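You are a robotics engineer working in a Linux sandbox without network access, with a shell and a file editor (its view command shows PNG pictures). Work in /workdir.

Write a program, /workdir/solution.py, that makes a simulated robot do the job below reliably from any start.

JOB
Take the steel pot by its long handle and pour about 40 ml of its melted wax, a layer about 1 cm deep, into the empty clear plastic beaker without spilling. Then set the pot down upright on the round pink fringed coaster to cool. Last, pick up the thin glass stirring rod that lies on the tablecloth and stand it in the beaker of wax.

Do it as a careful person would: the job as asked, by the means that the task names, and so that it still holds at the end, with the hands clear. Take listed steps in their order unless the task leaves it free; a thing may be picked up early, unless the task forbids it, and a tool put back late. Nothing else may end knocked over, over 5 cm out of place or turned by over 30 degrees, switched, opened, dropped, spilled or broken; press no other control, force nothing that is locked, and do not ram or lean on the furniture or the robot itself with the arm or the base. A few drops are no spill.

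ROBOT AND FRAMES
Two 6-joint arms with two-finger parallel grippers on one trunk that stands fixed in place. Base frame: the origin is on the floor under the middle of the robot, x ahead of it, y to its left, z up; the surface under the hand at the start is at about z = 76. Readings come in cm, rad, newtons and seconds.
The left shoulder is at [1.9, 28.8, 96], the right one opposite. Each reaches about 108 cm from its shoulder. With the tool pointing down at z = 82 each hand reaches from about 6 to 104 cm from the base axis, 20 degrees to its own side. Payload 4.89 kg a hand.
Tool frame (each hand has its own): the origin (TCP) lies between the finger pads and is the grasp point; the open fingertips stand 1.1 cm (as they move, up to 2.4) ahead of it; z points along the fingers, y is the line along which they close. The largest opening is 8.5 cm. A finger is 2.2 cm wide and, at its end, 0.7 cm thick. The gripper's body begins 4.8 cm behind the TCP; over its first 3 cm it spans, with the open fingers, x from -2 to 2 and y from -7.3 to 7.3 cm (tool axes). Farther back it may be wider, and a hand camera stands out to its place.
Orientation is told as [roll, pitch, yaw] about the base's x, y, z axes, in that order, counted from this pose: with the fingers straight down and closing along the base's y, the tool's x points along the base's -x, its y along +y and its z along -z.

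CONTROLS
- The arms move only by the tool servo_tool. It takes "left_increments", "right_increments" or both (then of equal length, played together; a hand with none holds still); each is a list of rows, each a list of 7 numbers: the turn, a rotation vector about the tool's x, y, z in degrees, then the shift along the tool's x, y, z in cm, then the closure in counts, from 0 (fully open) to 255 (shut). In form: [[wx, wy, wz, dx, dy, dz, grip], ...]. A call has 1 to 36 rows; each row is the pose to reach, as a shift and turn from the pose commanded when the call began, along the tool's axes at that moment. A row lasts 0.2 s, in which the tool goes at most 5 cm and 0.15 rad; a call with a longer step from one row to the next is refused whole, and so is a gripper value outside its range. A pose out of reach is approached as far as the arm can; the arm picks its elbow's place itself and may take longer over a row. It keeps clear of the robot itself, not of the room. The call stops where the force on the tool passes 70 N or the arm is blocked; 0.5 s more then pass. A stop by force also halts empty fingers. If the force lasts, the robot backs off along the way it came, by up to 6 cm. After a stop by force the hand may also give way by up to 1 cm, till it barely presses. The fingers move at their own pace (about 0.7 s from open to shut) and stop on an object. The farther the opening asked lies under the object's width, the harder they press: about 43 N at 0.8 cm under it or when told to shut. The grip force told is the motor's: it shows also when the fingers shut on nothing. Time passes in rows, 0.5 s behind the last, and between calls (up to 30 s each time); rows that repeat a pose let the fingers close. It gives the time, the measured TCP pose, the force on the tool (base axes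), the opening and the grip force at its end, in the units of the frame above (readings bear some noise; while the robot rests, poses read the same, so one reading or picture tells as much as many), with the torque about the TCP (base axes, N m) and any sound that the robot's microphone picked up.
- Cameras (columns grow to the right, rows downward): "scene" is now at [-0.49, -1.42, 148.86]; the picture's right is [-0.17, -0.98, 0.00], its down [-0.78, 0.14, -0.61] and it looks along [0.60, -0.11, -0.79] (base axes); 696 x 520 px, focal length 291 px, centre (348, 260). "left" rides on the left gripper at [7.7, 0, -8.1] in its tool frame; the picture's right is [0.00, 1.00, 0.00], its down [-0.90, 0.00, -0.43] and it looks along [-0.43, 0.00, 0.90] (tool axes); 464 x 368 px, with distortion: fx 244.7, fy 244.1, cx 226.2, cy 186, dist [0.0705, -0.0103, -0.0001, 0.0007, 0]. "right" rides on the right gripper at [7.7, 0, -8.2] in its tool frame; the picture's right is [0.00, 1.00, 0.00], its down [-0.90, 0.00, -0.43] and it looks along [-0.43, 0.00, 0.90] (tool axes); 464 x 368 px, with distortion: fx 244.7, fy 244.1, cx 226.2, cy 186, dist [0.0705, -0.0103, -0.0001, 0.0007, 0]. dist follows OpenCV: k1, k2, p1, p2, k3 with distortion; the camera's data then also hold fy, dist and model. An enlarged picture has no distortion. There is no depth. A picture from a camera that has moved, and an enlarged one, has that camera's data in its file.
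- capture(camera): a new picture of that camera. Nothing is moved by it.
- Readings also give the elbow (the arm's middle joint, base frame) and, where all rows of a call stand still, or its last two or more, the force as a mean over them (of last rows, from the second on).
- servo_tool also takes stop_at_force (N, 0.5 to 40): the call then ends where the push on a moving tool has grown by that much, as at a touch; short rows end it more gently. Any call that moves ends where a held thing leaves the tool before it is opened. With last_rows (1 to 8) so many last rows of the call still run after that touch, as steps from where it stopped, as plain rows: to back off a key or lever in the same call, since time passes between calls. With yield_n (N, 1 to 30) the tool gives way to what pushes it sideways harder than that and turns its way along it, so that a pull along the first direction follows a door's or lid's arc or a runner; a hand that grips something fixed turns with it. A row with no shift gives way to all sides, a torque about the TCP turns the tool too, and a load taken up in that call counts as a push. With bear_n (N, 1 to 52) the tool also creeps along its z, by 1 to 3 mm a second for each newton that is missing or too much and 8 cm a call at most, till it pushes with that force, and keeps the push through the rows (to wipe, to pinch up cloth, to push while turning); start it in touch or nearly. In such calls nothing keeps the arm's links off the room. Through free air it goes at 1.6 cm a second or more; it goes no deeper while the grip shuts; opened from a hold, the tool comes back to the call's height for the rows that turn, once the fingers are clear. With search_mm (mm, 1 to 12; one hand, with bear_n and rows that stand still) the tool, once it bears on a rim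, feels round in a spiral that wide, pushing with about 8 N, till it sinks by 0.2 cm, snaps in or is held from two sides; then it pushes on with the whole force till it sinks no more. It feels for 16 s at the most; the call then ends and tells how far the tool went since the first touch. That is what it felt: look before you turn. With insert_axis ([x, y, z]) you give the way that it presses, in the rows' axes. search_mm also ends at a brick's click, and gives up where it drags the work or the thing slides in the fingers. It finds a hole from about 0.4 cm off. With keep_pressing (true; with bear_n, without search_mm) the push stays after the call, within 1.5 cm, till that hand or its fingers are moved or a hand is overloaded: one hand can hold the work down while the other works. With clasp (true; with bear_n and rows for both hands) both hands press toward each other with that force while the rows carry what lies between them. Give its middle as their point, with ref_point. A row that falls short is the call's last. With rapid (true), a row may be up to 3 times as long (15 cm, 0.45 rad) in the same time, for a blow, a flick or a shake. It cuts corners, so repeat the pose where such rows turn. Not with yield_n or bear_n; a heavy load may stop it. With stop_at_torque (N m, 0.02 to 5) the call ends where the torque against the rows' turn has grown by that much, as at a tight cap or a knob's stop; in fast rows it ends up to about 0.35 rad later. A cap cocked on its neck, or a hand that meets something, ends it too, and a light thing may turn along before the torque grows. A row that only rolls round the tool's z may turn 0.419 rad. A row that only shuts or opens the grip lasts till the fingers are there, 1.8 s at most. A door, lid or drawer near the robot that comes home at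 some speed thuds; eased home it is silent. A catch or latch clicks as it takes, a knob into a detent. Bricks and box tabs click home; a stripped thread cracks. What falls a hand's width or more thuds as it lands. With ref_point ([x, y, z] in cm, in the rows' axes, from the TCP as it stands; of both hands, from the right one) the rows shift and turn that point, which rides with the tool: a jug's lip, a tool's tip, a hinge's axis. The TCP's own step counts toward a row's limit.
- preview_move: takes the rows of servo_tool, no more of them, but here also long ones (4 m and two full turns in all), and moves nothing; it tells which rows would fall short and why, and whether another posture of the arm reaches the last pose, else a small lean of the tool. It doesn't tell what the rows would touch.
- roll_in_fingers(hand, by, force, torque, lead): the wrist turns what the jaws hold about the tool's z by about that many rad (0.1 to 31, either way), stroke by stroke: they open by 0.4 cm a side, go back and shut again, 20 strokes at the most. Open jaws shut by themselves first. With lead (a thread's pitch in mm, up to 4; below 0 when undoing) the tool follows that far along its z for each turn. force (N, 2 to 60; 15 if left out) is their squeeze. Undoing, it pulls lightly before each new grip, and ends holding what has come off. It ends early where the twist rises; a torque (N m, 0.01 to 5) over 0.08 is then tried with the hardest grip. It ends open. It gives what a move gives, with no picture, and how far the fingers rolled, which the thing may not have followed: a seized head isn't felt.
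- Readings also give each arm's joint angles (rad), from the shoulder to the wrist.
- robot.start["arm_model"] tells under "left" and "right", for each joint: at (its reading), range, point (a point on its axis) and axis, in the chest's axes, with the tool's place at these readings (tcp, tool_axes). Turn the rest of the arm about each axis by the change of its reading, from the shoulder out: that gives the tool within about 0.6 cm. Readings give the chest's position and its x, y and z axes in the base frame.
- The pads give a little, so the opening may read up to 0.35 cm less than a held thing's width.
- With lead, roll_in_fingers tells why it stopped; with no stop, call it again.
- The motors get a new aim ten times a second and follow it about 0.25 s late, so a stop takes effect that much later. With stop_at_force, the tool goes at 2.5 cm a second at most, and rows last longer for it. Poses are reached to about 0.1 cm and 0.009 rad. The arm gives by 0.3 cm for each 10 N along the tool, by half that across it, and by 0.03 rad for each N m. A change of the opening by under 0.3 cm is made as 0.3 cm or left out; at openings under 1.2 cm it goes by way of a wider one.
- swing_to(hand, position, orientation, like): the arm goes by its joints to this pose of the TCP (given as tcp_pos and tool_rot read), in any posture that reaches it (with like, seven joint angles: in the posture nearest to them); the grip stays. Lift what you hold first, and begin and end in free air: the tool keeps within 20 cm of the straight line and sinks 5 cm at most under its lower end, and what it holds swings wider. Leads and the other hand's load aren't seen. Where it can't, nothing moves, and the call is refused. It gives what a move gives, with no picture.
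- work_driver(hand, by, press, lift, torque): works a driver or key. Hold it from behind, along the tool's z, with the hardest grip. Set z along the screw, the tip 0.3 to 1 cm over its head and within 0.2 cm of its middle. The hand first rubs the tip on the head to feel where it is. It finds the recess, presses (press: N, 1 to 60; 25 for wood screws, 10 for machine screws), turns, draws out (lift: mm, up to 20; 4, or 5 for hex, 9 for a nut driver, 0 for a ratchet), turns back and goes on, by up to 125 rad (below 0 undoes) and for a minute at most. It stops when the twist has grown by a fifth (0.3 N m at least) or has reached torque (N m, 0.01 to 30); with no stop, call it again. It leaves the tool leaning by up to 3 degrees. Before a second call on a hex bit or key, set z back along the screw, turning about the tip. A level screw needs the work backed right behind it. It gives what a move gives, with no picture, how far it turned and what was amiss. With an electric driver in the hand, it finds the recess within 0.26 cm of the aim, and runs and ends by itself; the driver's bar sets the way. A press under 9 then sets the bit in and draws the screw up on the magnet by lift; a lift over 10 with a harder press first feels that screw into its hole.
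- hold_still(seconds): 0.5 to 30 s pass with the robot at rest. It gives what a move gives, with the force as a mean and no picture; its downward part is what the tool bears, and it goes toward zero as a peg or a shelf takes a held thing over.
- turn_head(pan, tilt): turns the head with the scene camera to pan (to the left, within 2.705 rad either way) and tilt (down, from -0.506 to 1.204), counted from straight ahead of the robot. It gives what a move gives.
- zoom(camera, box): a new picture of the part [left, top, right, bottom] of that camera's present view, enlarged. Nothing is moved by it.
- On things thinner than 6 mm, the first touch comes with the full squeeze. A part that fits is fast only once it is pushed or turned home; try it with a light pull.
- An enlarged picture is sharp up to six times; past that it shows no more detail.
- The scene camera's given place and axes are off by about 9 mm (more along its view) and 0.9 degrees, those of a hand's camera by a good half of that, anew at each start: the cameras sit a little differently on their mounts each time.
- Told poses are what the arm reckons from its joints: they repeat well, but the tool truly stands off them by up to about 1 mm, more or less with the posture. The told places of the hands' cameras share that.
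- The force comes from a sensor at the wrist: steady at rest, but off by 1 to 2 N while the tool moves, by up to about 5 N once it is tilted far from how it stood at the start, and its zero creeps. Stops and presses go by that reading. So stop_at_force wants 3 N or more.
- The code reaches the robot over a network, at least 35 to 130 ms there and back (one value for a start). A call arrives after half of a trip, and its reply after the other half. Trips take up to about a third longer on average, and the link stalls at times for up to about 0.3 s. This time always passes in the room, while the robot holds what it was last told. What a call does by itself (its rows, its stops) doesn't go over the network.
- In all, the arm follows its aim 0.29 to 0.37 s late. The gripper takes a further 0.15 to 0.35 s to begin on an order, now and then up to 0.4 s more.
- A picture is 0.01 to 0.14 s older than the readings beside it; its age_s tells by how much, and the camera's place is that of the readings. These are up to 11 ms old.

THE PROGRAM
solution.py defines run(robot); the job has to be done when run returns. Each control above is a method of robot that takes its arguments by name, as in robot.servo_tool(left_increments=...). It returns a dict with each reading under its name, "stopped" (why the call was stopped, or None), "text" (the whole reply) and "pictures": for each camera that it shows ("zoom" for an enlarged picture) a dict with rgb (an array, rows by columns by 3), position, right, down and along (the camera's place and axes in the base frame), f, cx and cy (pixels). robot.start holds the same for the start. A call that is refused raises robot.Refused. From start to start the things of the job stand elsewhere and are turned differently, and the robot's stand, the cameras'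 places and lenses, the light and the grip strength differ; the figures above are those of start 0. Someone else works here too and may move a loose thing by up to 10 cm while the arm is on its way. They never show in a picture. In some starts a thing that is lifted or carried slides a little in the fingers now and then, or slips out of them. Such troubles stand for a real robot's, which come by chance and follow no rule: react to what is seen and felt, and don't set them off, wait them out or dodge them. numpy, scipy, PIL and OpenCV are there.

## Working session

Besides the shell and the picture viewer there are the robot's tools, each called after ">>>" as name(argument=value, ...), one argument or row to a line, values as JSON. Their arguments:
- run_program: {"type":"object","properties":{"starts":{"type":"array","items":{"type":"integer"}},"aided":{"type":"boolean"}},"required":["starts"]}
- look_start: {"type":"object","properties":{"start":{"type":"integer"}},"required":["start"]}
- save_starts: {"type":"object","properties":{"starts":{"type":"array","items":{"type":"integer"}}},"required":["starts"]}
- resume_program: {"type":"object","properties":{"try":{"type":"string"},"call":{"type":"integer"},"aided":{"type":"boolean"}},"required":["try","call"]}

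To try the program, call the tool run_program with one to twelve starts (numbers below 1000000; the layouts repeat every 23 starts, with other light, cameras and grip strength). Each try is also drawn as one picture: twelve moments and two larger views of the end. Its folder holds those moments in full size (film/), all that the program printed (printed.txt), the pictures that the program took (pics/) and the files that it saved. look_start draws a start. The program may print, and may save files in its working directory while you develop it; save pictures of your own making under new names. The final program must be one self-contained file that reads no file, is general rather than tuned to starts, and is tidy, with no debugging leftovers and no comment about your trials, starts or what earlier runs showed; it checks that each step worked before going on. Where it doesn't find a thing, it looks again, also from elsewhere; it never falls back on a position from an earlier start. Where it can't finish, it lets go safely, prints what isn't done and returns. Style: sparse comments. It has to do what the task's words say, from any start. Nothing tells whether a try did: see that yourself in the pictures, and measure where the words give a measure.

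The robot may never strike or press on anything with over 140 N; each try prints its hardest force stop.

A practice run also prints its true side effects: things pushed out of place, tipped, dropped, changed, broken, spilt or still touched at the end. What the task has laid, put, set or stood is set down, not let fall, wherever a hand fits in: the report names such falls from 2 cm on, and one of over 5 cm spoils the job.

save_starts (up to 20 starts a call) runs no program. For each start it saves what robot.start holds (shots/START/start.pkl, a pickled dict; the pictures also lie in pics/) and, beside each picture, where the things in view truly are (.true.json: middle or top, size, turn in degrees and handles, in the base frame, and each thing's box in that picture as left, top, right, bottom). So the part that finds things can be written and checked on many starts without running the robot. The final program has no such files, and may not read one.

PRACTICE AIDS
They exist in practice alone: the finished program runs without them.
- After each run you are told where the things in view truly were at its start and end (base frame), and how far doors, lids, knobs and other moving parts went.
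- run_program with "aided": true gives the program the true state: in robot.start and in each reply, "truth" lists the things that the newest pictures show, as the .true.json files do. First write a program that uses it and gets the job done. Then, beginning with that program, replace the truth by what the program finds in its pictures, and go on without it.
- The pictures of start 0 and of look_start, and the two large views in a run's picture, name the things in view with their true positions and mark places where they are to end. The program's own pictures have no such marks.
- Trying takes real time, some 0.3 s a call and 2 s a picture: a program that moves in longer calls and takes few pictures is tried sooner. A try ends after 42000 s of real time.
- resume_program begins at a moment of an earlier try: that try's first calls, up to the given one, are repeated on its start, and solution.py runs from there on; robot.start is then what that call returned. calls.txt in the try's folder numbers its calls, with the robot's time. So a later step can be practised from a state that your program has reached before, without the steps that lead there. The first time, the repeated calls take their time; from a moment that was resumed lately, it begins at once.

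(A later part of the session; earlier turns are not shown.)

```bash
cd /workdir && cat src/2_see.py
```

```text
# ---------------------------------------------------------------- finding things

def outline(curves):
    """Points, tangents and sideways offsets of the edges of curves, each given with its thickness."""
    parts = []
    for points, radius in curves:
        tangents = unit(np.gradient(points, axis=0))
        parts += [(points, tangents, np.full((len(points), 1), r)) for r in {radius, -radius}]
    return [np.concatenate(column) for column in zip(*parts)]


def pot_rim(radius, spout, count=72):
    ring = circle(1.0, 0, count)
    from_spout = np.degrees(np.arccos(np.abs(ring[:, 1:2])))
    return ring * (radius + spout * np.exp(-(from_spout / 11.4) ** 1.5)) + 6.1 * Z


def pot_wire(side):
    back = np.arange(7.4, 17.9, 0.5)
    return np.c_[-back, side * np.interp(back, [7, 14, 18], [1.7, 1.1, 1.25]),
                 np.interp(back, [7, 14, 18], [5.35, 5.87, 6.05])]


POT_LOOP = circle(1.12, 6.05, 16)[5:12] - 17.9 * X
POT_RINGS = outline([(circle(7.1, 6.1, 24), 0), (circle(6.1, 6.1, 24), 0)])
POT_OUTLINE = outline([(pot_rim(7.02, 0.76), 0), (pot_rim(6.07, 0.66), 0),
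                       (pot_wire(1), 0.18), (pot_wire(-1), 0.18), (POT_LOOP, 0.18)])
POT_BOWL = np.r_[pot_rim(7.05, 0.8, 48), circle(6.3, 5.5, 48), circle(5.8, 3, 48), circle(5.3, 0.8, 48),
                 circle(POT_FOOT, 0, 48)]
POT_WIRES = np.r_[pot_wire(1) + 0.4 * Y, pot_wire(-1) - 0.4 * Y, POT_LOOP - 0.4 * X]
POT_HOOK = np.array([(9.7, y, z) for y in (-1.8, 0, 1.8) for z in (4, 6)])
BEAKER_OUTLINE = outline([(np.linspace(0.6 * Z, 8.4 * Z, 16), 3.3), (circle(3.55, 9.0, 28), 0),
                          (circle(3.3, 0.15, 14), 0)])
WALL_HEIGHTS = np.arange(-1.0, 4.5, 0.02)
# The rod's frame: origin at its middle, x towards the end that is gripped.
ROD_AXIS = np.linspace(-X, X, 33) * ROD_LENGTH / 2
ROD_OUTLINE = outline([(ROD_AXIS, ROD_RADIUS)])


def edge_scores(view, shape, poses, sigma):
    """For each pose and outline point: how well the picture's edge runs along it, and whether it is in view."""
    points, tangents, radii = shape
    axes = np.swapaxes(poses[..., :3, :3], -1, -2)
    points, tangents = points @ axes + poses[..., None, :3, 3], tangents @ axes
    points = points + radii * unit(np.cross(points - view.position, tangents))
    pixels = view.project(points)
    tx, ty = np.moveaxis(unit(view.project(points + 0.1 * tangents) - pixels), -1, 0)
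    a, b, free = np.moveaxis(view.at(view.edges(sigma), pixels), -1, 0)
    return a * (ty * ty - tx * tx) - 2 * b * tx * ty, free


def outline_match(views, shape, poses, grain):
    """Mean edge score of each pose over the views; `grain` is the blur at the thing, in cm."""
    poses = poses.reshape(-1, 4, 4)
    total, seen = np.zeros((2, len(poses)))
    for view in views:
        pixels = grain * view.focal[0] / norm(poses[:, :3, 3].mean(0) - view.position)
        near = np.flatnonzero((np.abs(view.project(poses[:, :3, 3]) / view.size - 0.5) < 0.8).all(1))
        for i in range(0, len(near), 2000):
            part = near[i:i + 2000]
            scores, free = edge_scores(view, shape, poses[part], max(0.8, round(2 * pixels) / 2))
            total[part] += scores.sum(1)
            seen[part] += free.sum(1)
    return total / np.maximum(seen, 0.7 * len(shape[0]))


def refine(views, shape, pose_of, steps, grains, stiffness=0.0):
    """Climbs to the pose that matches best, from coarse blur to fine. Returns it and its score."""
    def cost(v):
        return np.sum(stiffness * v * v) - outline_match(views, shape, pose_of(v * steps), grain)[0]

    x = np.zeros(len(steps))
    for grain in grains:
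        simplex = x + np.r_[[np.zeros(len(x))], np.eye(len(x)) * 2 * grain]
        x = minimize(cost, x, method="Nelder-Mead",
                     options=dict(initial_simplex=simplex, xatol=0.2 * grain, fatol=5e-4, maxfev=400)).x
    return pose_of(x * steps), -cost(x)


def best_of(views, shape, poses, grain):
    return poses[outline_match(views, shape, np.array(poses), grain).argmax()]


def likely_places(views, shape, box, z, step, count):
    points = grid(box, z, step).reshape(-1, 3)
    poses = np.tile(np.eye(4), (len(points), 1, 1))
    poses[:, :3, 3] = points
    scores = outline_match(views, shape, poses, 0.3 * step)
    for _ in range(count):
        best = scores.argmax()
        yield poses[best]
        scores[norm(points - points[best], axis=1) < 1.5] = -1


def fit_standing_pot(views, guess):
    return refine(views, POT_OUTLINE, lambda v: shift(*v[:3]) @ guess @ turn(Z, v[3]), np.array([1, 1, 0.5, 5]),
                  (0.25, 0.12, 0.06), np.array([0, 0, 0.01, 0]))


def find_pot(views, box, table):
    turns = np.array([turn(Z, yaw) for yaw in range(0, 360, 3)])
    guesses = [best_of(views, POT_OUTLINE, spot @ turns, 0.25) for height in (PLATE_HEIGHT, COASTER_HEIGHT)
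               for spot in likely_places(views, POT_RINGS, box, table + height, 0.6, 6)]
    guesses.sort(key=lambda pose: -outline_match(views, POT_OUTLINE, pose, 0.2)[0])
    best = max((fit_standing_pot(views, guess) for guess in guesses[:3]), key=lambda fit: fit[1])
    return max(best, fit_standing_pot(views, best[0] @ turn(Z, 180)), key=lambda fit: fit[1])


def fit_held_pot(views, tool, held):
    """The handle may have slid and turned between the pads; it can hardly leave their plane."""
    handle = LEVEL @ held @ POT_HANDLE
    handle = tool @ inv(LEVEL) @ frame(handle[:3, 3] * [1, 1, 0]) @ turn(Z, heading(handle[:3, 0]))

    def moved(v):
        return handle @ offset(v) @ inv(POT_HANDLE)

    slides = [moved([0, 0, yaw, x, y, 0]) for yaw in range(-14, 15, 2)
              for x in np.arange(-1.2, 1.3, 0.4) for y in (-0.6, 0, 0.6)]
    handle = best_of(views, POT_OUTLINE, slides, 0.2) @ POT_HANDLE
    return refine(views, POT_OUTLINE, moved, np.array([1.5, 2.5, 4, 1, 1, 0.3]), (0.2, 0.1, 0.06),
                  np.array([0.02, 0.01, 0, 0, 0, 0.01]))


def find_beaker(views, box, table):
    fits = [refine(views, BEAKER_OUTLINE, lambda v: shift(*v) @ spot, np.array([1, 1, 0.5]), (0.1, 0.05),
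                   np.array([0, 0, 0.05]))
            for height in (SLICE_HEIGHT, 0) for spot in likely_places(views, BEAKER_OUTLINE, box, table + height, 0.35, 4)]
    return max(fits, key=lambda fit: fit[1])


def from_above(views, points):
    """The views' blended log colours at points of a plane, and where any view sees them."""
    total, weight = 0, 1e-6
    for view in views:
        sharpness = view.focal[0] / norm(points - view.position, axis=-1)
        share = (view.sample(cv2.erode(view.free(), np.ones((3, 3))), points) > 0.99) * sharpness ** 2
        total, weight = total + share[..., None] * view.sample(view.log(), points), weight + share
    return (total / weight[..., None]).astype(np.float32), (weight > 4).astype(np.float32)


def find_coaster(views, box, table):
    """Pink dots inside a straw-coloured ring."""
    step = 0.2
    points = grid(np.array(box) + [-7, 7, -7, 7], table + COASTER_HEIGHT, step)
    colours, seen = from_above(views, points)
    red, green, blue = np.moveaxis(colours, -1, 0)
    pink, straw = (red + blue) / 2 - green, (red + green) / 2 - blue
    radii = norm(grid((-7.2, 7.3, -7.2, 7.3), 0, step), axis=-1)

    def ring(image, inner, outer):
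        kernel = ((radii >= inner) & (radii < outer)).astype(np.float32)
        return cv2.filter2D(image, -1, kernel / kernel.sum(), borderType=cv2.BORDER_CONSTANT)

    def mean(image, inner, outer):
        return ring(image * seen, inner, outer) / (ring(seen, inner, outer) + 1e-3)

    fringe = mean(straw, 4.6, 5.4)
    score = np.minimum.reduce([mean(pink, 0, 4.2) - mean(pink, 4.6, 5.4), 0.8 * (fringe - mean(straw, 3.4, 4.2)),
                               0.8 * (fringe - mean(straw, 6, 7))])
    score *= np.clip(np.minimum(ring(seen, 0, 4.2), ring(seen, 4.6, 7)) / 0.5, 0, 1) ** 2
    margin = round(7 / step)
    score, points = score[margin:-margin, margin:-margin], points[margin:-margin, margin:-margin]
    best = np.unravel_index(score.argmax(), score.shape)
    return frame(points[best]), score[best]


def find_lying_rod(views, box, table):
    """A faint dark ridge on the cloth, as long as the rod and no longer."""
    step, middle = 0.125, np.array([box[0] + box[1], box[2] + box[3], 2 * (table + ROD_RADIUS)]) / 2
    reach = np.hypot(box[1] - box[0], box[3] - box[2]) / 2 + 10
    square = grid(box_around((0, 0), reach), 0, step)
    colours, seen = from_above(views, middle + square)
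    grey = blur(colours.mean(2), 1.2)
    inside = (np.abs(square[..., :2]) < [box[1] - middle[0] + 8, box[3] - middle[1] + 8]).all(-1)
    cloth = np.percentile(grey[(seen > 0) & inside], 75) if (seen * inside).any() else 0
    usable = cv2.erode(seen * (grey > cloth - 1.0), np.ones((11, 11))) * inside
    plain = usable * (cv2.morphologyEx(grey, cv2.MORPH_GRADIENT, np.ones((5, 5))) < 0.07)
    layers = np.dstack([grey, usable, plain]).astype(np.float32)
    length, best = round(ROD_LENGTH / step), (np.eye(4), -1.0)
    for yaw in np.arange(-90, 90, 2):
        spin = cv2.getRotationMatrix2D((reach / step, reach / step), -float(yaw), 1)
        grey, usable, plain = cv2.split(cv2.blur(cv2.warpAffine(layers, spin, layers.shape[:2]), (1, 7)))
        ridge = np.clip(np.minimum(np.roll(grey, 4, 1), np.roll(grey, -4, 1)) - grey, -0.03, 0.08) * usable / 0.08
        score = 1.4 * cv2.blur(ridge, (1, length)) - 0.56 * cv2.blur(ridge, (1, round(1.4 * length)))
        score *= np.clip(cv2.blur(plain, (33, length)) / 0.45, 0, 1)
        at = np.unravel_index(score.argmax(), score.shape)
        if score[at] > best[1]:
            best = frame(middle) @ turn(Z, yaw) @ frame(square[at]), score[at]
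    pose, score = best
    for _ in range(2):
        pose = centred_on_rod(views, pose)
        pose = refine(views, ROD_OUTLINE, lambda v: pose @ shift(0, v[0], 0) @ turn(Z, v[1]), np.array([0.7, 6]),
                      (0.1, 0.05), 0.02)[0]
    return pose, score


def centred_on_rod(views, pose):
    """Slides the pose along the rod to where it covers most of the dark ridge. Printed leaves count for nothing."""
    along = np.arange(-15, 15, 0.1)
    strip = np.stack(np.broadcast_arrays(along[:, None], np.array([-0.6, -0.2, 0, 0.2, 0.6]), 0.0), -1)
    colours, seen = from_above(views, place(pose, strip))
    grey, green = colours.mean(2), colours @ [-0.5, 1, -0.5]
    ridge = grey[:, [0, 4]].mean(1) - grey[:, 1:4].mean(1)
    bare = seen.min(1) * (cv2.blur(green, (1, 5)).max(1) < np.percentile(green, 30) + 0.035)
    cover = np.convolve(np.clip(ridge / 0.04 - 1, -1, 1) * bare, np.ones(round(ROD_LENGTH / 0.1)), "same")
    cover[np.abs(along) > 7] = -np.inf
    return pose @ shift(along[cover > cover.max() - 2].mean(), 0, 0)


def fit_held_rod(views, tool, held):
    """The rod may have swung about the fingertips."""
    def moved(v):
        return tool @ shift(0, v[2], FINGERTIP + v[1]) @ turn(Y, v[0]) @ shift(0, 0, -FINGERTIP) @ held

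    swings = [moved([angle, z, 0]) for angle in np.arange(-36, 36.1, 0.75) for z in (-0.4, -0.2, 0, 0.2, 0.4)]
    held = inv(tool) @ best_of(views, ROD_OUTLINE, swings, 0.08)
    return refine(views, ROD_OUTLINE, moved, np.array([5, 1, 1]), (0.08, 0.05), 0.05)


def find_standing_rod(views, beaker):
    """The rod leans from the beaker's floor over its rim, to any side."""
    def leaning(v):
        return beaker @ turn(Z, v[0]) @ shift(-2.9, v[2], BEAKER_FLOOR + ROD_RADIUS) @ turn(Y, v[1] - 90) @ shift(8, 0, 0)

    options = np.array([(side, lean, aside) for side in range(0, 360, 3) for lean in (31, 33, 35) for aside in (-0.5, 0, 0.5)])
    start = options[outline_match(views, ROD_OUTLINE, np.array([leaning(v) for v in options]), 0.1).argmax()]
    return refine(views, ROD_OUTLINE, lambda v: leaning(start + v), np.array([10, 5, 1]), (0.1, 0.05), 0.02)


def yellow_on_walls(view, beaker):
    """How yellow the beaker's near and far walls look, in columns over WALL_HEIGHTS."""
    _, green, blue = np.moveaxis(blur(view.log(), 1.2), -1, 0)
    angles = heading(view.position - beaker) + np.r_[np.linspace(-35, 35, 15), np.linspace(130, 230, 25)]
    feet = np.array([beaker + place(turn(Z, angle), BEAKER_INNER * X) for angle in angles])
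    return view.sample(green - blue, feet[:, None] + (BEAKER_FLOOR + WALL_HEIGHTS[:, None]) * Z)


def wax_depth(gain):
    """The wax's depth: from where the gain in yellow begins on the near wall to where it ends on the far wall."""
    near, far, heights = gain[:15], gain[15:], WALL_HEIGHTS
    clear = np.median(far[:, heights > 3.5])
    full = np.median(far[:, (heights > -0.8) & (heights < -0.2)]) - clear
    if full < 0.06:
        return 0.0
    floor = heights[np.cumsum(near - clear - full / 2, 1)[:, heights < 1].argmin(1)]
    top = heights[np.cumsum(far - clear - full / 2, 1).argmax(1)]
    return float(np.clip(np.median(top) - np.median(floor), 0, None))
```

```bash
cd /workdir && cat src/3_rig.py && cat dev/wrap.py dev/mk.sh dev/h.py
```

```text
# ---------------------------------------------------------------- the robot

class Rig:
    """The robot's controls, in poses and views."""

    def __init__(self, robot):
        self.robot, self.state = robot, robot.start
        self.grip = {"left": OPEN, "right": OPEN}
        self.fix = {camera: np.zeros(6) for camera in ("left", "right", "scene")}
        self.wide = {camera: self.view(robot.start, camera) for camera in self.fix}
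        self.mount = {hand: inv(self.tool(hand)) @ self.wide[hand].told for hand in self.grip}

    def tool(self, hand):
        axes = Rotation.from_euler("xyz", self.state[hand + "_tool_rot"]).as_matrix()
        return frame(self.state[hand + "_tcp_pos"], axes) @ DOWN

    def width(self, hand):
        return self.state[hand + "_grip_width"]

    def view(self, reply, camera):
        hidden = [place(self.tool(hand), block) for hand in self.grip for block in hand_blocks(self.width(hand))]
        pictures = reply["pictures"]
        return View(pictures["zoom" if "zoom" in pictures else camera], camera, self.fix[camera], hidden)

    def look(self, camera):
        return self.view(self.robot.capture(camera=camera), camera)

    def zoom(self, camera, point, radius):
        """An enlarged picture that takes in a ball about the point."""
        wide = self.wide[camera]
        if camera != "scene":
            wide.told = self.tool(camera) @ self.mount[camera]
        wide.correct(self.fix[camera])
        pixels = wide.project(point + radius * np.r_[np.eye(3), -np.eye(3)])
        half = np.clip((np.ptp(pixels, axis=0) / wide.size).max(), 1 / 6, 1) * wide.size / 2
        middle = np.clip((pixels.min(0) + pixels.max(0)) / 2, half, wide.size - half)
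        box = [int(round(v)) for v in np.r_[middle - half, middle + half]]
        return self.view(self.robot.zoom(camera=camera, box=box), camera)

    def rows(self, hand, poses, base=None):
        back = inv(self.tool(hand) if base is None else base)
        return [np.r_[rotation_of(step), step[:3, 3], self.grip[hand]].tolist() for step in back @ np.array(poses)]

    def follow(self, hand, poses, base=None, **options):
        """Goes through the poses, one a row. Returns whether it came to the last."""
        for i in range(0, len(poses), 36):
            rows = self.rows(hand, poses[i:i + 36], poses[i - 1] if i else base)
            self.state = self.robot.servo_tool(**{hand + "_increments": rows}, **options)
            if self.state["stopped"]:
                return False
        miss = inv(poses[-1]) @ self.tool(hand)
        return norm(miss[:3, 3]) < 1.0 and norm(rotation_of(miss)) < 3

    def line(self, start, end, step):
        """Poses from start to end that ease in and out and lie at most `step` apart."""
        way, spin = end[:3, 3] - start[:3, 3], rotation_of(end @ inv(start))
        count = int(np.ceil(1.3 * max(norm(way) / step, norm(spin) / min(7, 2.5 * step), 0.1)))
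        t = np.arange(1, count + 1) / count
        return [frame(start[:3, 3] + s * way, offset(np.r_[s * spin, 0, 0, 0])[:3, :3] @ start[:3, :3])
                for s in t - 0.28 * np.sin(2 * np.pi * t) / (2 * np.pi)]

    def try_move(self, hand, pose, step=4.0, **options):
        return self.follow(hand, self.line(self.tool(hand), pose, step), **options)

    def move(self, hand, pose, step=4.0):
        if not (self.try_move(hand, pose, step) or not self.state["stopped"] and self.try_move(hand, pose, step)):
            raise Unfinished(f"the {hand} arm did not get where it had to go ({self.state['stopped']})")

    def travel(self, hand, pose, height, exact=True):
        """Moves by way of a safe height."""
        now = self.tool(hand)
        if norm(now - pose) < 0.5:
            return
        stops = [at_height(now, height)] if now[2, 3] < height - 1 else []
        stops += [at_height(pose, height)] if pose[2, 3] < height - 1 else []
        for stop in stops + [pose]:
            if exact:
                self.move(hand, stop)
            else:
                self.try_move(hand, stop)

    def reaches(self, hand, poses):
        reply = self.robot.preview_move(**{hand + "_increments": self.rows(hand, poses)})
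        return "fall short" not in reply["text"]

    def set_grip(self, hand, counts):
        self.grip[hand] = counts
        self.state = self.robot.servo_tool(**{hand + "_increments": [[0, 0, 0, 0, 0, 0, counts]]})

    def grip_along(self, hand, pose, width):
        """Opens or shuts the fingers little by little on the way to the pose."""
        now, start = self.tool(hand), self.grip[hand]
        self.grip[hand] = closure(width)
        way, spin = pose[:3, 3] - now[:3, 3], rotation_of(inv(now) @ pose)
        shares = np.linspace(0.1, 1, 10)
        rows = self.rows(hand, [frame(share * way) @ now @ offset(np.r_[share * spin, 0, 0, 0]) for share in shares])
        for row, share in zip(rows, shares):
            row[6] = round(start + share * (self.grip[hand] - start))
        self.state = self.robot.servo_tool(**{hand + "_increments": rows + rows[-1:] * 3})

    def pinch(self, hand, least, most):
        """Shuts the fingers in one go. Returns whether they hold something of this width firmly."""
        self.set_grip(hand, SHUT)
        if self.state[hand + "_grasp_force"] < 12:
            self.set_grip(hand, closure(1.7))
            self.set_grip(hand, SHUT)
        return least < self.width(hand) < most

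    def turn_head(self, pan, tilt):
        self.state = self.robot.turn_head(pan=pan, tilt=tilt)
        self.wide["scene"] = self.look("scene")

    def rest(self, seconds):
        self.state = self.robot.hold_still(seconds=seconds)

    def aimed(self, hand, target, distance, yaw, slant):
        """The tool pose whose camera looks at the target, `slant` from straight down."""
        tool = turn(Z, yaw) @ turn(Y, np.degrees(np.arccos(self.mount[hand][2, 2])) - slant) @ DOWN
        return frame(target - place(tool @ self.mount[hand], distance * Z)) @ tool

    def wrist_over(self):
        """Whether the right wrist is in the posture that suits a level tool."""
        return self.state["right_joint angles"][5] < 0

    def turn_wrist(self, pose, over):
        """Swings the right arm to the pose if its wrist has to change posture."""
        like = np.array(self.state["right_joint angles"])
        if self.wrist_over() != over:
            like[4:] = np.array([like[1] + like[3], 0, 0]) + np.radians([-90, -90, -90] if over else [0, 90, 0])
            angles = Rotation.from_matrix((pose @ DOWN)[:3, :3]).as_euler("xyz")
            self.state = self.robot.swing_to(hand="right", position=pose[:3, 3].tolist(), orientation=angles.tolist(),
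                                             like=like.tolist())




# ======== dev wrapper
import pickle, time, traceback
SKIP_POUR=@SKIP@; OVERRIDE=@OVER@
LOG=[]; FINDS=[]; TAG=['start']; TRUTH={}; JOB=[None]; WAS=set()
NAMES={'pot':'melting pot','beaker':'plastic beaker','coaster':'fringed coaster','rod':'glass stirring rod'}
DEV=[None]
def P(*a):
    DEV[0]=DEV[0] or open('dev.txt','w'); t=f"[{JOB[0].rig.state['time_s']:.0f}]" if JOB[0] else ''
    print(t,*a,file=DEV[0],flush=True)
    if any(k in str(a) for k in ('MOVED','BAD')): print(t,*a)
_view=Rig.view
def view(self, reply, camera):
    v=_view(self,reply,camera)
    pic=reply['pictures']['zoom' if 'zoom' in reply['pictures'] else camera]
    tr={t['name']:t for t in reply.get('truth',[]) if t['name'] in NAMES.values()}
    for n,t in tr.items():
        o=TRUTH.get(n); j=JOB[0]
        if o and norm(np.array(o['centre'])-t['centre'])>0.25 and not(j and (j.carried and NAMES[j.carried]==n or n in WAS)): P('  MOVED',n,o['centre'],'->',t['centre'],o['yaw'],t['yaw'],t['tilt'],'at',TAG[0],'tcp',self.tool('right')[:3,3].round(0))
    TRUTH.update(tr); WAS.difference_update(tr); WAS.update([NAMES[JOB[0].carried]] if JOB[0] and JOB[0].carried else []); v.index=len(LOG)
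    pic=dict(pic); pic['rgb']=cv2.imencode('.png',pic['rgb'])[1]
    LOG.append(dict(tag=TAG[0],camera=camera,pic=pic,hidden=v.hidden,truth=dict(TRUTH),fresh=list(tr),t=self.state['time_s'],tools={h:self.tool(h) for h in ('left','right')},width={h:self.width(h) for h in ('left','right')}))
    return v
Rig.view=view
def true(name):
    t=TRUTH.get(NAMES[name])
    if t is None: return None
    if name=='pot': return frame([*t['centre'][:2],t['foot_top_z'][0]])@turn(Z,t['yaw']+90)@shift(5,0,0)
    if name=='beaker': return frame([*t['centre'][:2],t['foot_top_z'][0]])
    if name=='coaster': return frame([*t['centre'][:2],76.4])
    return frame([*t['centre'][:2],76.25])@turn(Z,t['yaw']+90)
def r1(x,k=1): return np.round(x,k).tolist()
def wrap_finder(name):
    f,least=FINDERS[name]
    def g(views,box,table):
        t0=time.process_time(); pose,score=f(views,box,table); T=true(name); msg=''
        FINDS.append(dict(kind=name,views=[v.index for v in views],hidden=[v.hidden for v in views],box=box,true=T,pose=pose,score=score,tag=TAG[0]))
        if T is not None:
            e=pose[:3,3]-T[:3,3]; a=heading((inv(T)@pose)[:3,0]); a=(a+90)%180-90 if name=='rod' else a
            bad=norm(e)>(2 if box==WORK_AREA else 1) or abs(a)>5 or score<=least
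            hiddenc=name=='coaster' and JOB[0].carried is None and gap(JOB[0].point('pot'),T[:3,3])<3
            msg=f'err {r1(e)} {a:.1f}'+(' (under pot)' if hiddenc else ' BAD' if bad else '')
        P(' find',name,f'{score:.3f}',msg or r1(pose[:3,3]),f'{time.process_time()-t0:.1f}s' if time.process_time()-t0>5 else '')
        if OVERRIDE and T is not None and bad and not hiddenc: return T,1.0
        return pose,score
    FINDERS[name]=(g,least)
for n in list(FINDERS): wrap_finder(n)
def wrap_fit(fn,name):
    f=globals()[fn]
    def g(views,*a):
        guess=a[0]@a[1] if len(a)>1 else a[0]
        pose,score=f(views,*a); j=JOB[0]; t=TRUTH.get(NAMES[name]); msg=''
        FINDS.append(dict(kind=fn,views=[v.index for v in views],args=a,pose=pose,score=score,true=t,tag=TAG[0]))
        c=place(pose,np.array([-5,0,3.25])) if name=='pot' else pose[:3,3]
        if t: msg=f"err {r1(c-t['centre'])} tilt {tilt_of(pose) if name=='pot' else np.degrees(np.arccos(pose[2,0])):.1f}/{t['tilt']}"
        if fn=='fit_held_pot':
            d=inv(POT_HANDLE)@handle_grasp(58)@inv(j.rig.tool('right'))@pose@POT_HANDLE; msg+=f' slide {r1(rotation_of(d))} {r1(d[:3,3],2)}'
        if fn=='fit_held_rod':
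            d=inv(guess@shift(5,0,0))@pose@shift(5,0,0); msg+=f' change {r1(rotation_of(d))} {r1(d[:3,3],2)}'
        P(' ',fn,f'{score:.2f}',msg,'w',j.rig.width('right'))
        return pose,score
    globals()[fn]=g
wrap_fit('fit_held_pot','pot'); wrap_fit('fit_held_rod','rod'); wrap_fit('find_standing_rod','rod')
_rd=Job.read_depth
def read_depth(self):
    n=len(LOG); om=outline_match; got=[]
    def spy(*a):
        r=om(*a); got.append(r[0]); return r
    globals()['outline_match']=spy
    try: ok=_rd(self)
    finally: globals()['outline_match']=om
    FINDS.append(dict(kind='depth',views=[n],beaker=self.at['beaker'],depth=self.depth,tag=TAG[0])); P(f"  depth {self.depth:.2f} at {tilt_of(self.at['pot']):.1f} match {got[0]:.2f}",'' if ok else 'BAD'); return ok
Job.read_depth=read_depth
_cal=calibrate
def calibrate(*a):
    r=_cal(*a); P('cal',r and ({k:r1(v,2) for k,v in r[0].items()},round(r[1],2)))
    if r: LOG.append(dict(tag='fix',fix=r[0],table=r[1]))
    return r
def wrap_method(n):
    f=getattr(Job,n)
    def g(self,*a,**k):
        JOB[0]=self; old=TAG[0]; TAG[0]=n; P(n)
        try:
            r=f(self,*a,**k)
            if r is not None and n!='rod_grasp': P(n,'->',r)
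            return r
        finally: TAG[0]=old
    setattr(Job,n,g)
if SKIP_POUR:
    def pour(self):
        self.carry(self.pouring(0), 0.8); self.tilt_pot(0,24,2); self.track(); self.read_depth(); self.tilt_pot(24,0,3)
        self.carry(at_height(self.at["pot"], self.carrying_height()), 1.2); self.depth=1.2
    Job.pour=pour
for n in ('get_ready','make_room','stand_back','take_pot','put_pot_back','put_rod_back','bring_pot_to_beaker','pour','pour_wax','standing_place','release_pot','set_pot_on_coaster','pot_on_coaster','take_rod','bring_rod_to_beaker','lower_rod','rod_in_beaker','finish'):
    if hasattr(Job,n): wrap_method(n)
_follow=Rig.follow
def follow(self,hand,poses,base=None,**o):
    ok=_follow(self,hand,poses,base,**o)
    if not ok: P('  !',hand,str(self.state['stopped'])[:75],'miss',r1(self.tool(hand)[:3,3]-poses[-1][:3,3],2),r1(norm(rotation_of(inv(poses[-1])@self.tool(hand)))),'at',r1(self.tool(hand)[:3,3],2),'F',self.state[hand+'_wrist_force'])
    return ok
Rig.follow=follow
_sg=Rig.set_grip
def set_grip(self,hand,c):
    _sg(self,hand,c); P('  grip',c,'w',self.width(hand),'gf',self.state[hand+'_grasp_force'],'tcp',r1(self.tool(hand)[:3,3],2),'F',self.state[hand+'_wrist_force'])
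Rig.set_grip=set_grip
_run=run
def run(robot):
    t0=time.time()
    try: _run(robot)
    finally:
        print('depth',round(JOB[0].depth,2),'tilt',round(JOB[0].last_tilt,1))
        P('wall',round(time.time()-t0),'cpu',round(time.process_time()),{k:(v['centre'],v['yaw'],v['tilt']) for k,v in TRUTH.items()})
        pickle.dump(LOG,open('log.pkl','wb')); pickle.dump(FINDS,open('finds.pkl','wb'))
#!/bin/bash
# mk.sh skip_pour override
cd /workdir; cat src/1_core.py src/2_see.py src/3_rig.py src/4_job.py > solution.py
if [ -n "$1" ]; then sed "s/@SKIP@/$1/; s/@OVER@/$2/" dev/wrap.py >> solution.py; fi
python3 -c "import solution"; python3 -m pyflakes solution.py 2>/dev/null | head
import sys,pickle,time,glob
for f in ('src/1_core.py','src/2_see.py'): exec(compile(open('/workdir/'+f).read(),f,'exec'))
sys.path.insert(0,'/workdir/dev'); from mont import mont
np.set_printoptions(precision=2,suppress=True,linewidth=170)
def load(run):
    d=glob.glob(f'/workdir/runs/{run}*')[0]; L=pickle.load(open(d+'/log.pkl','rb'))
    f=[e for e in L if e['tag']=='fix'][-1]; out=[]
    for e in L:
        if 'pic' not in e: continue
        e['pic']['rgb']=cv2.imdecode(e['pic']['rgb'],1) if e['pic']['rgb'].ndim<3 else e['pic']['rgb']; v=View(e['pic'],e['camera'],f['fix'][e['camera']],e['hidden']); v.e=e; v.tag=e['tag']; out.append(v)
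    return out,f['table']
def t_pot(v):
    t=v.e['truth']['melting pot']; return frame([*t['centre'][:2],t['foot_top_z'][0]])@turn(Z,t['yaw']+90)@shift(5,0,0)
def t_beaker(v):
    t=v.e['truth']['plastic beaker']; return np.array([*t['centre'][:2],t['foot_top_z'][0]])
def t_coaster(v): return np.array([*v.e['truth']['fringed coaster']['centre'][:2],76.])
def t_rod(v):
    t=v.e['truth']['glass stirring rod']; return frame([*t['centre'][:2],76.25])@turn(Z,t['yaw']+90)
def draw(v,pts,k=2,col=(0,0,255),im=None):
    if im is None: im=cv2.resize(v.rgb[...,::-1],None,fx=k,fy=k,interpolation=cv2.INTER_CUBIC)
    for p in (v.project(pts)+.5)*k-.5:
        if np.abs(p).max()<5000: cv2.circle(im,(int(round(p[0]*8)),int(round(p[1]*8))),8,col,-1,cv2.LINE_AA,3)
    return im
def edge_pts(v,shape,pose):
    p,t,r=shape; p=place(pose,p); t=t@pose[:3,:3].T
    return p+r*unit(np.cross(p-v.position,t))
```

```bash
cd /workdir && cat src/4_job.py
```

```text
# ---------------------------------------------------------------- the job

PARKED = {"left": shift(48, 42, 115) @ DOWN, "right": shift(48, -52, 112) @ DOWN}
FINDERS = {"pot": (find_pot, 0.48), "beaker": (find_beaker, 0.42), "coaster": (find_coaster, 0.045),
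           "rod": (find_lying_rod, 0.5)}
HAND_AXIS = np.linspace(2 * Z, -30 * Z, 17)
FINGER_CORNERS = np.array([(x, 0, FINGERTIP) for x in (-1.1, 1.1)])
HANDLE_OPENING = 4.5
FIRST_TILT = 24


def handle_grasp(angle):
    """One finger above the handle and one below; gripped by its edges, the flat handle would roll over."""
    towards_tail = 0.08 * max(0, 45 - angle)
    return POT_HANDLE @ shift(-towards_tail, 0, 0) @ turn(Z, angle) @ LEVEL @ shift(0, 0, 0.1)


def handle_poses(pot, held, lean):
    """The tool holding a standing pot, and around its handle with open fingers.

    Near the table a level hand doesn't fit, so the hand leans and the pot rocks onto the far edge of its foot.
    """
    upright = pot @ inv(held)
    edge = frame(pot[:3, 3]) @ turn(Z, heading(upright[:3, 2])) @ shift(POT_FOOT, 0, 0)
    holding = edge @ turn(Y, lean) @ inv(edge) @ upright
    return holding, frame(upright[:3, 3] + min(lean / 10, 1.0) * Z, holding[:3, :3])


def drawn_back(tool, by):
    return frame(-by * unit(tool[:3, 2] * [1, 1, 0])) @ tool


def off_handle(tool, pot, sideways):
    """The tool drawn back, or moved square to the handle, till the fingertips are clear of it."""
    overlap = max(place(inv(pot) @ tool, FINGER_CORNERS)[:, 1].max() + 2.2, 0)
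    way = pot[:3, 1] if sideways else unit(tool[:3, 2] * [1, 1, 0])
    return frame(-way * min(overlap / max(way @ pot[:3, 1], 0.1), 10)) @ tool


def rod_grasp(rod, pot, beaker):
    """The end and the lean that leave the hand room. Returns the room, the rod's pose and the grasp on it."""
    obstacles = np.r_[place(pot, np.r_[POT_BOWL[:96], POT_WIRES, POT_HOOK]),
                      place(beaker, circle(BEAKER_OUTER, BEAKER_HEIGHT, 16))]
    flank = np.linspace([0, 2.1, 2.4], [0, 6.5, -5.5], 7)
    hand = np.concatenate([flank * [1, side, 1] + x * X for side in (1, -1) for x in (-2, 0, 2)]
                          + [circle(2.4, -6.5, 6) + 8 * X])
    options = []
    for end in (rod, rod @ turn(Z, 180)):
        for reach, lean in ((6.0, 0), (7.0, 0), (7.0, 12), (7.0, 24)):
            grasp = shift(reach, 0, -ROD_RADIUS) @ turn(Y, lean) @ DOWN @ shift(1.1, 0, -FINGERTIP)
            way = np.concatenate([place(raised(end @ grasp, up), hand) for up in (0, 1.5, 3)])
            room = norm(way[:, None] - obstacles, axis=-1).min()
            twist = abs(heading(place(turn(Z, -20), end[:3, 0])))
            if twist < 166:
                options.append((min(room, 2.5) - twist / 300 - lean / 40 - reach / 10, room, end, grasp))
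    return max(options, key=lambda option: option[0])[1:]


class Job:
    def __init__(self, robot):
        self.rig, self.table = Rig(robot), 76.0
        self.at = {}
        self.carried = self.held = self.home = self.plate = None
        self.empty, self.depth, self.last_tilt = None, 0.0, 0

    def point(self, name):
        return self.at[name][:3, 3]

    # ------------------------------------------------------------ looking

    def survey(self):
        return [self.rig.zoom("scene", np.array([x, y, self.table]), radius)
                for x, y, radius in ((47, -25, 20), (47, 10, 20), (80, -18, 24), (80, 18, 24))]

    def get_ready(self):
        """Lines up the three cameras on the tablecloth's pattern, then finds the things."""
        rig = self.rig
        views = [rig.wide["left"], rig.wide["right"]]
        for hand in ("right", "left"):
            rig.move(hand, PARKED[hand])
        rig.turn_head(-0.05, 0.85)
        scene = self.survey()
        aims = {"right": ((40, 15, 30), (25, -25, 0), (30, 70, 45)), "left": ((40, -30, 35), (26, -70, 15))}
        for spot in ([58, -14, self.table], [62, -22, self.table]):
            for hand in aims:
                for aim in aims[hand]:
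                    rig.move(hand, rig.aimed(hand, np.array(spot), *aim))
                    views.append(rig.look(hand))
                rig.move(hand, PARKED[hand])
            result = calibrate(views + scene, (30, 88, -46, 16), self.table)
            if result:
                break
        else:
            raise Unfinished("the cameras could not be lined up")
        rig.fix, self.table = result
        for name in FINDERS:
            self.search(name, scene)
        self.plate = self.point("pot")

    def find(self, name, views, box):
        """Looks for the thing in the box, and notes its pose if it is there."""
        if name != "pot" and "pot" in self.at:
            views = [view.without([place(self.at["pot"], part) for part in (POT_BOWL, POT_WIRES)]) for view in views]
        finder, least = FINDERS[name]
        pose, score = finder(views, box, self.table)
        if score > least:
            self.at[name] = pose
        return score > least

    def search(self, name, scene):
        """Looks over the whole table; with the left hand's camera too, if the head's doesn't show the thing."""
        if self.find(name, scene, WORK_AREA):
            return
        for spot in ((78, 10), (55, 5), (70, -8), (50, -12)):
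            self.watch(np.array([*spot, self.table]), distance=50)
            scene = self.survey()
            if self.find(name, scene + [self.rig.look("left")], WORK_AREA):
                return
        raise Unfinished(f"the {name} was not found")

    def watch(self, point, distance=42, slant=40, swing=0):
        """Points the left hand's camera at the point, from the left."""
        rig = self.rig
        pose = rig.aimed("left", point, distance, heading(point - [40, 75, 0]) + swing, slant)
        rig.travel("left", pose, self.table + 26, exact=False)

    def watch_beaker(self):
        self.watch(self.point("beaker") + 8 * Z, distance=28, slant=70, swing=10)

    def near(self, name, camera):
        middle = self.point(name) + (3 * Z if name in ("pot", "beaker") else 0)
        views = [self.rig.zoom(one, middle, 17) for one in ("scene", camera)]
        return self.find(name, views, box_around(middle, 11.5))

    def shifted(self, name, camera="left", may_be_hidden=False):
        """Finds the thing anew and tells how far it has moved since it was last seen."""
        marks = {"pot": POT_WIRES, "rod": ROD_AXIS[[0, -1]]}.get(name, np.zeros((1, 3)))
        before = place(self.at[name], marks)
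        if not self.near(name, camera) and not may_be_hidden:
            self.make_room()
            if not self.near(name, camera):
                self.search(name, self.survey())
            return np.inf
        now = place(self.at[name], marks)
        return min(norm((order - before)[:, :2], axis=1).max() for order in (now, now[::-1]))

    # ------------------------------------------------------------ carrying

    def check_grip(self):
        if self.rig.width("right") < 0.2:
            name, self.carried = self.carried, None
            raise Slipped(f"the {name} slipped out of the fingers")

    def carry(self, poses, step=None, **options):
        """Moves the carried thing to a pose, or through a list of them."""
        rig = self.rig
        tools = np.array(poses) @ inv(self.held)
        arrived = rig.try_move("right", tools, step, **options) if step else rig.follow("right", tools, **options)
        self.at[self.carried] = rig.tool("right") @ self.held
        self.check_grip()
        if not arrived and not options and norm(rig.tool("right")[:3, 3] - tools.reshape(-1, 4, 4)[-1, :3, 3]) > 1:
            raise Unfinished(f"the right arm did not get where it had to go ({rig.state['stopped']})")
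        return arrived

    def track(self, slack=0.0):
        """Measures how the carried thing sits in the fingers. Returns whether it was seen there."""
        rig, name = self.rig, self.carried
        tool = rig.tool("right")
        guess = self.at[name] = tool @ self.held
        middle, radius = (place(guess, np.array([-4, 0, 4])), 14) if name == "pot" else (guess[:3, 3], 10)
        views = [rig.zoom(camera, middle, radius) for camera in ("scene", "left")]
        pose, score = (fit_held_pot if name == "pot" else fit_held_rod)(views, tool, self.held)
        if score > 0.36 and norm(place(pose, POT_LIP) - place(guess, POT_LIP)) > slack:
            self.at[name], self.held = pose, inv(tool) @ pose
        return score > 0.36

    def carrying_height(self):
        return self.table + SLICE_HEIGHT + BEAKER_HEIGHT + 3

    def make_room(self):
        """Takes the right hand up and out of the cameras' way."""
        rig = self.rig
        if self.carried is None and rig.wrist_over():
            self.leave_handle()
        tool = rig.tool("right")
        tool = at_height(tool, max(tool[2, 3], self.table + 24))
        rig.move("right", tool, 2)
        rig.try_move("right", shift(0, -6, 0) @ tool, 2)
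        if self.carried:
            self.at[self.carried] = rig.tool("right") @ self.held

    def stand_back(self):
        """Brings the empty right hand to its own side, pointing down."""
        rig, height = self.rig, self.table + 32
        if rig.wrist_over():
            self.leave_handle()
            rig.try_move("right", at_height(rig.tool("right"), height - 6), 3)
            rig.try_move("right", frame([56, -18, height], rig.tool("right")[:3, :3]))
            rig.turn_wrist(frame([52, -34, height]) @ DOWN, over=False)
        rig.travel("right", PARKED["right"], height - 6)

    # ------------------------------------------------------------ the pot

    def lean_at(self, pot):
        return 10 if pot[2, 3] < self.table + 3 else 0

    def leave_handle(self):
        """Opens the fingers and takes them off the handle, if they are around it."""
        rig, pot = self.rig, self.at["pot"]
        rig.grip["right"] = closure(HANDLE_OPENING)
        if norm((rig.tool("right") - pot @ POT_HANDLE)[:3, 3]) < 7:
            for sideways in (False, True):
                if rig.try_move("right", off_handle(rig.tool("right"), pot, sideways), 1.2):
                    return
            raise Unfinished("the hand could not leave the pot's handle")

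    def reach_for_handle(self):
        """Brings the open fingers around the handle. Returns the grasp, or None if the pot is no longer there."""
        rig = self.rig
        self.watch(place(self.at["pot"], np.array([-7, 0, 6])))
        self.shifted("pot")
        angle = max((58, 46, 35, 25), key=lambda angle: min(
            10.5, gap(place(self.at["pot"] @ handle_grasp(angle), HAND_AXIS), self.point("beaker"))))
        held, lean = inv(handle_grasp(angle)), self.lean_at(self.at["pot"])
        before = drawn_back(handle_poses(self.at["pot"], held, lean)[1], 8)
        rig.grip["right"] = closure(HANDLE_OPENING)
        rig.turn_wrist(at_height(drawn_back(before, 8), self.table + 27), over=True)
        rig.travel("right", before, self.table + 20, exact=False)
        if self.shifted("pot") < 1.0:
            around = handle_poses(self.at["pot"], held, lean)[1]
            rig.try_move("right", drawn_back(around, 5.5), 1.5, stop_at_force=8)
            if rig.try_move("right", around, 1.0, stop_at_force=6) and self.shifted("pot") < 0.6:
                return held
        return None

    def take_pot(self):
        rig = self.rig
        for _ in range(5):
            held = self.reach_for_handle()
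            if held is not None:
                home = self.at["pot"]
                holding, around = handle_poses(home, held, self.lean_at(home))
                rig.grip_along("right", holding, 1.7)
                if rig.pinch("right", 0.25, 0.65):
                    self.carried, self.held, self.home = "pot", held, home
                    self.carry(raised(holding @ held, 2), 0.6)
                    if self.track():
                        self.carry(at_height(home, self.carrying_height()), 1.2)
                        return
                    self.carry(holding @ held, 0.6, stop_at_force=6)
                    self.carried, self.at["pot"] = None, home
                rig.grip_along("right", around, HANDLE_OPENING)
            self.make_room()
        raise Unfinished("the pot's handle could not be gripped")

    def handle_is_secure(self):
        """Whether the handle has room left to slide between the pads."""
        along, across, _ = place(inv(self.held @ POT_HANDLE), 0.5 * Z)
        return -0.35 < across < 1.8 and -4 < along < 2.5

    def release_pot(self, pot, lean):
        rig = self.rig
        holding, around = handle_poses(pot, self.held, lean)
        self.carry(raised(holding @ self.held, 0.8), 0.8)
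        self.carry(raised(holding @ self.held, -0.1), 0.25, stop_at_force=5)
        rig.grip_along("right", around, HANDLE_OPENING)
        self.carried, self.at["pot"] = None, pot
        self.make_room()

    def put_pot_back(self):
        upright = frame(self.point("pot")) @ turn(Z, heading(self.at["pot"][:3, 0]))
        self.carry(at_height(upright, max(upright[2, 3], self.carrying_height())), 1.2)
        self.watch(place(self.home, np.array([-7, 0, 6])))
        self.carry(at_height(self.home, self.carrying_height()), 1.5)
        self.track()
        self.release_pot(self.home, self.lean_at(self.home))

    # ------------------------------------------------------------ pouring

    def pouring(self, tilt):
        """The pot's pose at this tilt, its lip over the beaker and as low as it clears the rim."""
        beaker, facing = self.point("beaker"), turn(Z, -10)
        pose = facing @ turn(X, -tilt)
        pose = frame(beaker + place(facing, -0.6 * Y) - place(pose, POT_LIP)) @ pose
        bowl = place(pose, POT_BOWL)
        aside = np.maximum(norm((bowl - beaker)[:, :2], axis=1) - BEAKER_OUTER, 0)
        lowest = np.where(aside < 1.4, beaker[2] + BEAKER_HEIGHT + np.sqrt(np.maximum(1.4 ** 2 - aside ** 2, 0)),
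                          self.table + 6)
        return raised(pose, (lowest - bowl[:, 2]).max())

    def tilt_pot(self, start, end, step):
        tilts = np.linspace(start, end, max(3, int(np.ceil(abs(end - start) / step))) + 1)[1:]
        self.carry(self.rig.line(self.at["pot"], self.pouring(start), 0.6) + [self.pouring(tilt) for tilt in tilts])

    def bring_pot_to_beaker(self):
        """Returns whether the pot is ready to be tilted."""
        self.watch(place(self.at["pot"], np.array([-7, 0, 6])), distance=46)
        self.carry(at_height(self.pouring(0), self.carrying_height()), 1.5)
        self.watch(self.point("beaker") + 6 * Z)
        if not (self.track() and self.handle_is_secure()):
            self.put_pot_back()
            return False
        if self.shifted("beaker") > 2:
            return False
        self.watch_beaker()
        return self.shifted("beaker") < 2

    def read_depth(self):
        """Returns whether the beaker is still in its place."""
        view = self.rig.zoom("left", self.point("beaker") + 4 * Z, 6)
        if outline_match([view], BEAKER_OUTLINE, self.at["beaker"], 0.08)[0] < 0.25:
            return False
        walls = yellow_on_walls(view, self.point("beaker"))
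        if self.empty is None:
            self.empty = walls
        self.depth = wax_depth(walls - self.empty)
        return True

    def pour(self):
        """Tilts a little at a time and reads the level after each step."""
        self.carry(self.pouring(0), 0.8)
        tilt, goal = 0, FIRST_TILT
        while goal < 90:
            self.tilt_pot(tilt, goal, 2)
            tilt = goal
            steady = self.track(slack=0.4) and self.handle_is_secure()
            if not (self.read_depth() and steady) or self.depth > WAX_DEPTH - 0.1:
                break
            step = 2.0 if self.depth == 0 else np.clip(3.5 * (WAX_DEPTH - self.depth), 0.5, 1.5)
            goal = max(tilt + step, min(tilt + 8, self.last_tilt - 3))
        self.last_tilt = max(self.last_tilt, tilt)
        self.tilt_pot(tilt, tilt - 12, 3)
        self.rig.rest(2)
        self.read_depth()
        self.tilt_pot(tilt - 12, 0, 3)
        self.carry(at_height(self.at["pot"], self.carrying_height()), 1.2)

    def pour_wax(self):
        if not self.carried:
            self.take_pot()
        if self.bring_pot_to_beaker():
            self.pour()
        if self.depth > WAX_DEPTH + 0.45:
            print(f"The wax is {self.depth:.1f} cm deep, more than was asked.")
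        return self.depth > WAX_DEPTH - 0.25

    # ------------------------------------------------------------ the coaster

    def on_coaster(self, yaw):
        """The pot's place: it rocks back a little when let go, and it leaves room for a rod close by."""
        way, distance = self.away_from_rod(self.point("coaster"))
        return frame(self.point("coaster") + 0.7 * way * (distance < 13)) @ turn(Z, yaw) @ shift(0.5, 0, 0)

    def can_stand(self, yaw, lean):
        pot = self.on_coaster(yaw)
        holding, around = handle_poses(pot, self.held, lean)
        clear = off_handle(around, pot, sideways=True)
        return self.rig.reaches("right", [at_height(holding, self.table + 19), holding, around, clear,
                                          at_height(clear, self.table + 24)])

    def standing_place(self):
        """A heading of the pot and a lean of the hand that the arm reaches, clear of the other things."""
        def merit(yaw):
            pot = self.on_coaster(yaw)
            parts = np.r_[place(pot, np.r_[POT_WIRES, POT_HOOK]), place(pot @ inv(self.held), HAND_AXIS)]
            room = min(gap(parts, self.point("beaker")) - BEAKER_OUTER, gap(parts, self.plate) - 7, 5)
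            for_rod = min(rod_grasp(self.at["rod"], pot, self.at["beaker"])[0], 2.5)
            return 3 * room + 3 * for_rod - abs(yaw + 10) / 15

        merits = {yaw: merit(yaw) for yaw in range(-70, 101, 10)}
        options = [(yaw, lean) for yaw in merits for lean in (10, 16, 22)]
        for yaw, lean in sorted(options, key=lambda option: option[1] / 3 - merits[option[0]]):
            if self.can_stand(yaw, lean):
                return yaw, lean
        raise Unfinished("the coaster is out of reach")

    def watch_coaster(self):
        self.watch(self.point("coaster") + 4 * Z, distance=46, slant=54)

    def pot_on_coaster(self):
        """The pot hides a coaster that it stands on, so one that is seen has been moved away."""
        self.watch_coaster()
        self.shifted("pot")
        self.near("coaster", "left")
        return gap(self.point("pot"), self.point("coaster")) < 2.0 and self.point("pot")[2] < self.table + 1.2

    def set_pot_on_coaster(self):
        if not self.carried:
            self.take_pot()
        self.carry(at_height(self.at["pot"], self.carrying_height()), 1.5)
        self.watch_coaster()
        self.shifted("coaster")
        yaw, lean = self.standing_place()
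        for height, low in ((self.carrying_height() - self.table, False), (4, True)):
            holding = handle_poses(self.on_coaster(yaw), self.held, lean)[0]
            self.carry(raised(holding @ self.held, height), 1.5)
            self.track()
            if self.shifted("coaster", may_be_hidden=low) > 1.5 or not self.can_stand(yaw, lean):
                return False
        self.release_pot(self.on_coaster(yaw), lean)
        self.stand_back()
        return self.pot_on_coaster()

    # ------------------------------------------------------------ the rod

    def away_from_rod(self, point):
        """The level direction from the rod to the point, and their distance."""
        ways = (point - place(self.at["rod"], ROD_AXIS)) * [1, 1, 0]
        way = ways[norm(ways, axis=1).argmin()]
        return unit(way), norm(way)

    def reach_for_rod(self):
        """Brings the open fingertips down to the cloth around the rod. Returns its pose, or None if it has moved."""
        rig = self.rig
        rig.grip["right"] = OPEN
        rig.travel("right", frame(self.point("rod") + [4, 0, 22]) @ turn(Z, 20) @ DOWN, self.table + 22)
        self.shifted("rod", "right")
        _, rod, grasp = rod_grasp(self.at["rod"], self.at["pot"], self.at["beaker"])
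        rig.grip["right"] = closure(2.2)
        for height in (14, 6):
            rig.move("right", raised(rod @ grasp, height), 3)
            if self.shifted("rod", "right") > 1.5:
                return None
            rod = max((self.at["rod"], self.at["rod"] @ turn(Z, 180)), key=lambda end: end[:3, 0] @ rod[:3, 0])
        rig.move("right", raised(rod @ grasp, 3), 1.5)
        if not rig.try_move("right", raised(rod @ grasp, 0.6), 1.0, stop_at_force=6):
            return None
        rig.try_move("right", raised(rod @ grasp, -0.7), 0.1, stop_at_force=3)
        rig.move("right", raised(rig.tool("right"), 0.1), 0.5)
        return rod

    def take_rod(self):
        rig = self.rig
        for _ in range(6):
            rod = self.reach_for_rod()
            if rod is not None and rig.pinch("right", 0.2, 0.8):
                self.carried, self.held, self.home = "rod", inv(rig.tool("right")) @ rod, rod
                self.at["rod"] = rod
                way, distance = self.away_from_rod(self.point("pot"))
                self.carry(raised(rod, 2), 1)
                self.carry(frame(-way * np.clip(12 - distance, 0, 5)) @ raised(rod, 3), 1.5)
                self.carry(at_height(self.at["rod"], self.table + 12), 2.5)
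                return
            rig.set_grip("right", closure(2.2))
            rig.move("right", raised(rig.tool("right"), 6), 2)
        raise Unfinished("the rod could not be gripped")

    def put_rod_back(self):
        self.carry(at_height(self.at["rod"], max(self.point("rod")[2], self.table + 22)), 2)
        self.carry(raised(self.home, 14), 3)
        self.carry(raised(self.home, 0.1), 1, stop_at_force=4)
        self.rig.set_grip("right", closure(2.2))
        self.carried = None
        self.rig.move("right", raised(self.rig.tool("right"), 6), 2)

    def leaning(self, across, lean, height):
        """The rod's pose with its tip this far across the beaker and above its floor."""
        return self.at["beaker"] @ turn(Z, 40) @ shift(across, 0, BEAKER_FLOOR + ROD_RADIUS + height) \
            @ turn(Y, lean - 90) @ shift(ROD_LENGTH / 2, 0, 0)

    def bring_rod_to_beaker(self):
        """Returns whether the rod's tip hangs over the beaker's middle."""
        self.watch_beaker()
        self.shifted("beaker")
        above = BEAKER_HEIGHT + 2
        self.carry(frame(self.point("beaker") + [-14, -12, 14]) @ turn(Z, 40), 3)
        self.carry(frame([-8, -7, 0]) @ self.leaning(0, 22, above), 3)
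        for _ in range(5):
            self.carry(self.leaning(0, 22, above), 2)
            before = self.held
            seen = self.track()
            if self.shifted("beaker") > 2:
                self.watch_beaker()
            elif seen and norm((before - self.held)[:3, 3]) < 0.5:
                self.carry(self.leaning(0, 22, above), 1)
                return True
        return False

    def lower_rod(self):
        rig = self.rig
        self.carry(self.leaning(-0.9, 22, 5), 1, stop_at_force=5)
        self.track()
        self.carry(self.leaning(-1.9, 25, 1.5), 0.8, stop_at_force=4)
        self.carry(self.leaning(-2.1, 27, 0.25), 0.2, stop_at_force=3)
        rig.set_grip("right", closure(3))
        self.carried = None
        rig.move("right", rig.tool("right") @ shift(0, 0, -8), 1.5)

    def rod_in_beaker(self):
        self.watch_beaker()
        self.shifted("beaker")
        views = [self.rig.zoom(camera, self.point("beaker") + 7 * Z, 10) for camera in ("scene", "left")]
        return find_standing_rod(views, self.at["beaker"])[1] > 0.35

    def stand_rod(self):
        self.rig.travel("left", PARKED["left"], self.table + 26)
        try:
            self.take_rod()
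            if self.bring_rod_to_beaker():
                self.lower_rod()
            else:
                self.put_rod_back()
        except Slipped as slip:
            print(f"Trouble: {slip}.")
        self.stand_back()
        if self.rod_in_beaker():
            return True
        self.search("rod", self.survey())
        return False

    # ------------------------------------------------------------ the whole

    def achieve(self, step):
        """Repeats the step till it finds its work done."""
        for _ in range(7):
            try:
                if step():
                    return
            except Slipped as slip:
                print(f"Trouble: {slip}.")
                self.make_room()
        raise Unfinished("it failed time and again")

    def finish(self):
        """Sets down what is still carried and takes the hands away."""
        if self.carried:
            self.put_pot_back() if self.carried == "pot" else self.put_rod_back()
        self.rig.travel("left", PARKED["left"], self.table + 26, exact=False)
        self.stand_back()


def run(robot):
    job = Job(robot)
    steps = [("pour the wax", job.pour_wax), ("set the pot on the coaster", job.set_pot_on_coaster),
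             ("stand the rod in the beaker", job.stand_rod),
             ("see that the pot is still on the coaster", lambda: job.pot_on_coaster() or job.set_pot_on_coaster())]
    try:
        job.get_ready()
        while steps:
            job.achieve(steps[0][1])
            steps.pop(0)
    except (Unfinished, robot.Refused) as trouble:
        print(f"Not done: {', '.join(name for name, _ in steps)}. Stopped because {trouble}.")
    try:
        job.finish()
    except (Unfinished, robot.Refused) as trouble:
        print(f"The hands are not put away: {trouble}.")
```

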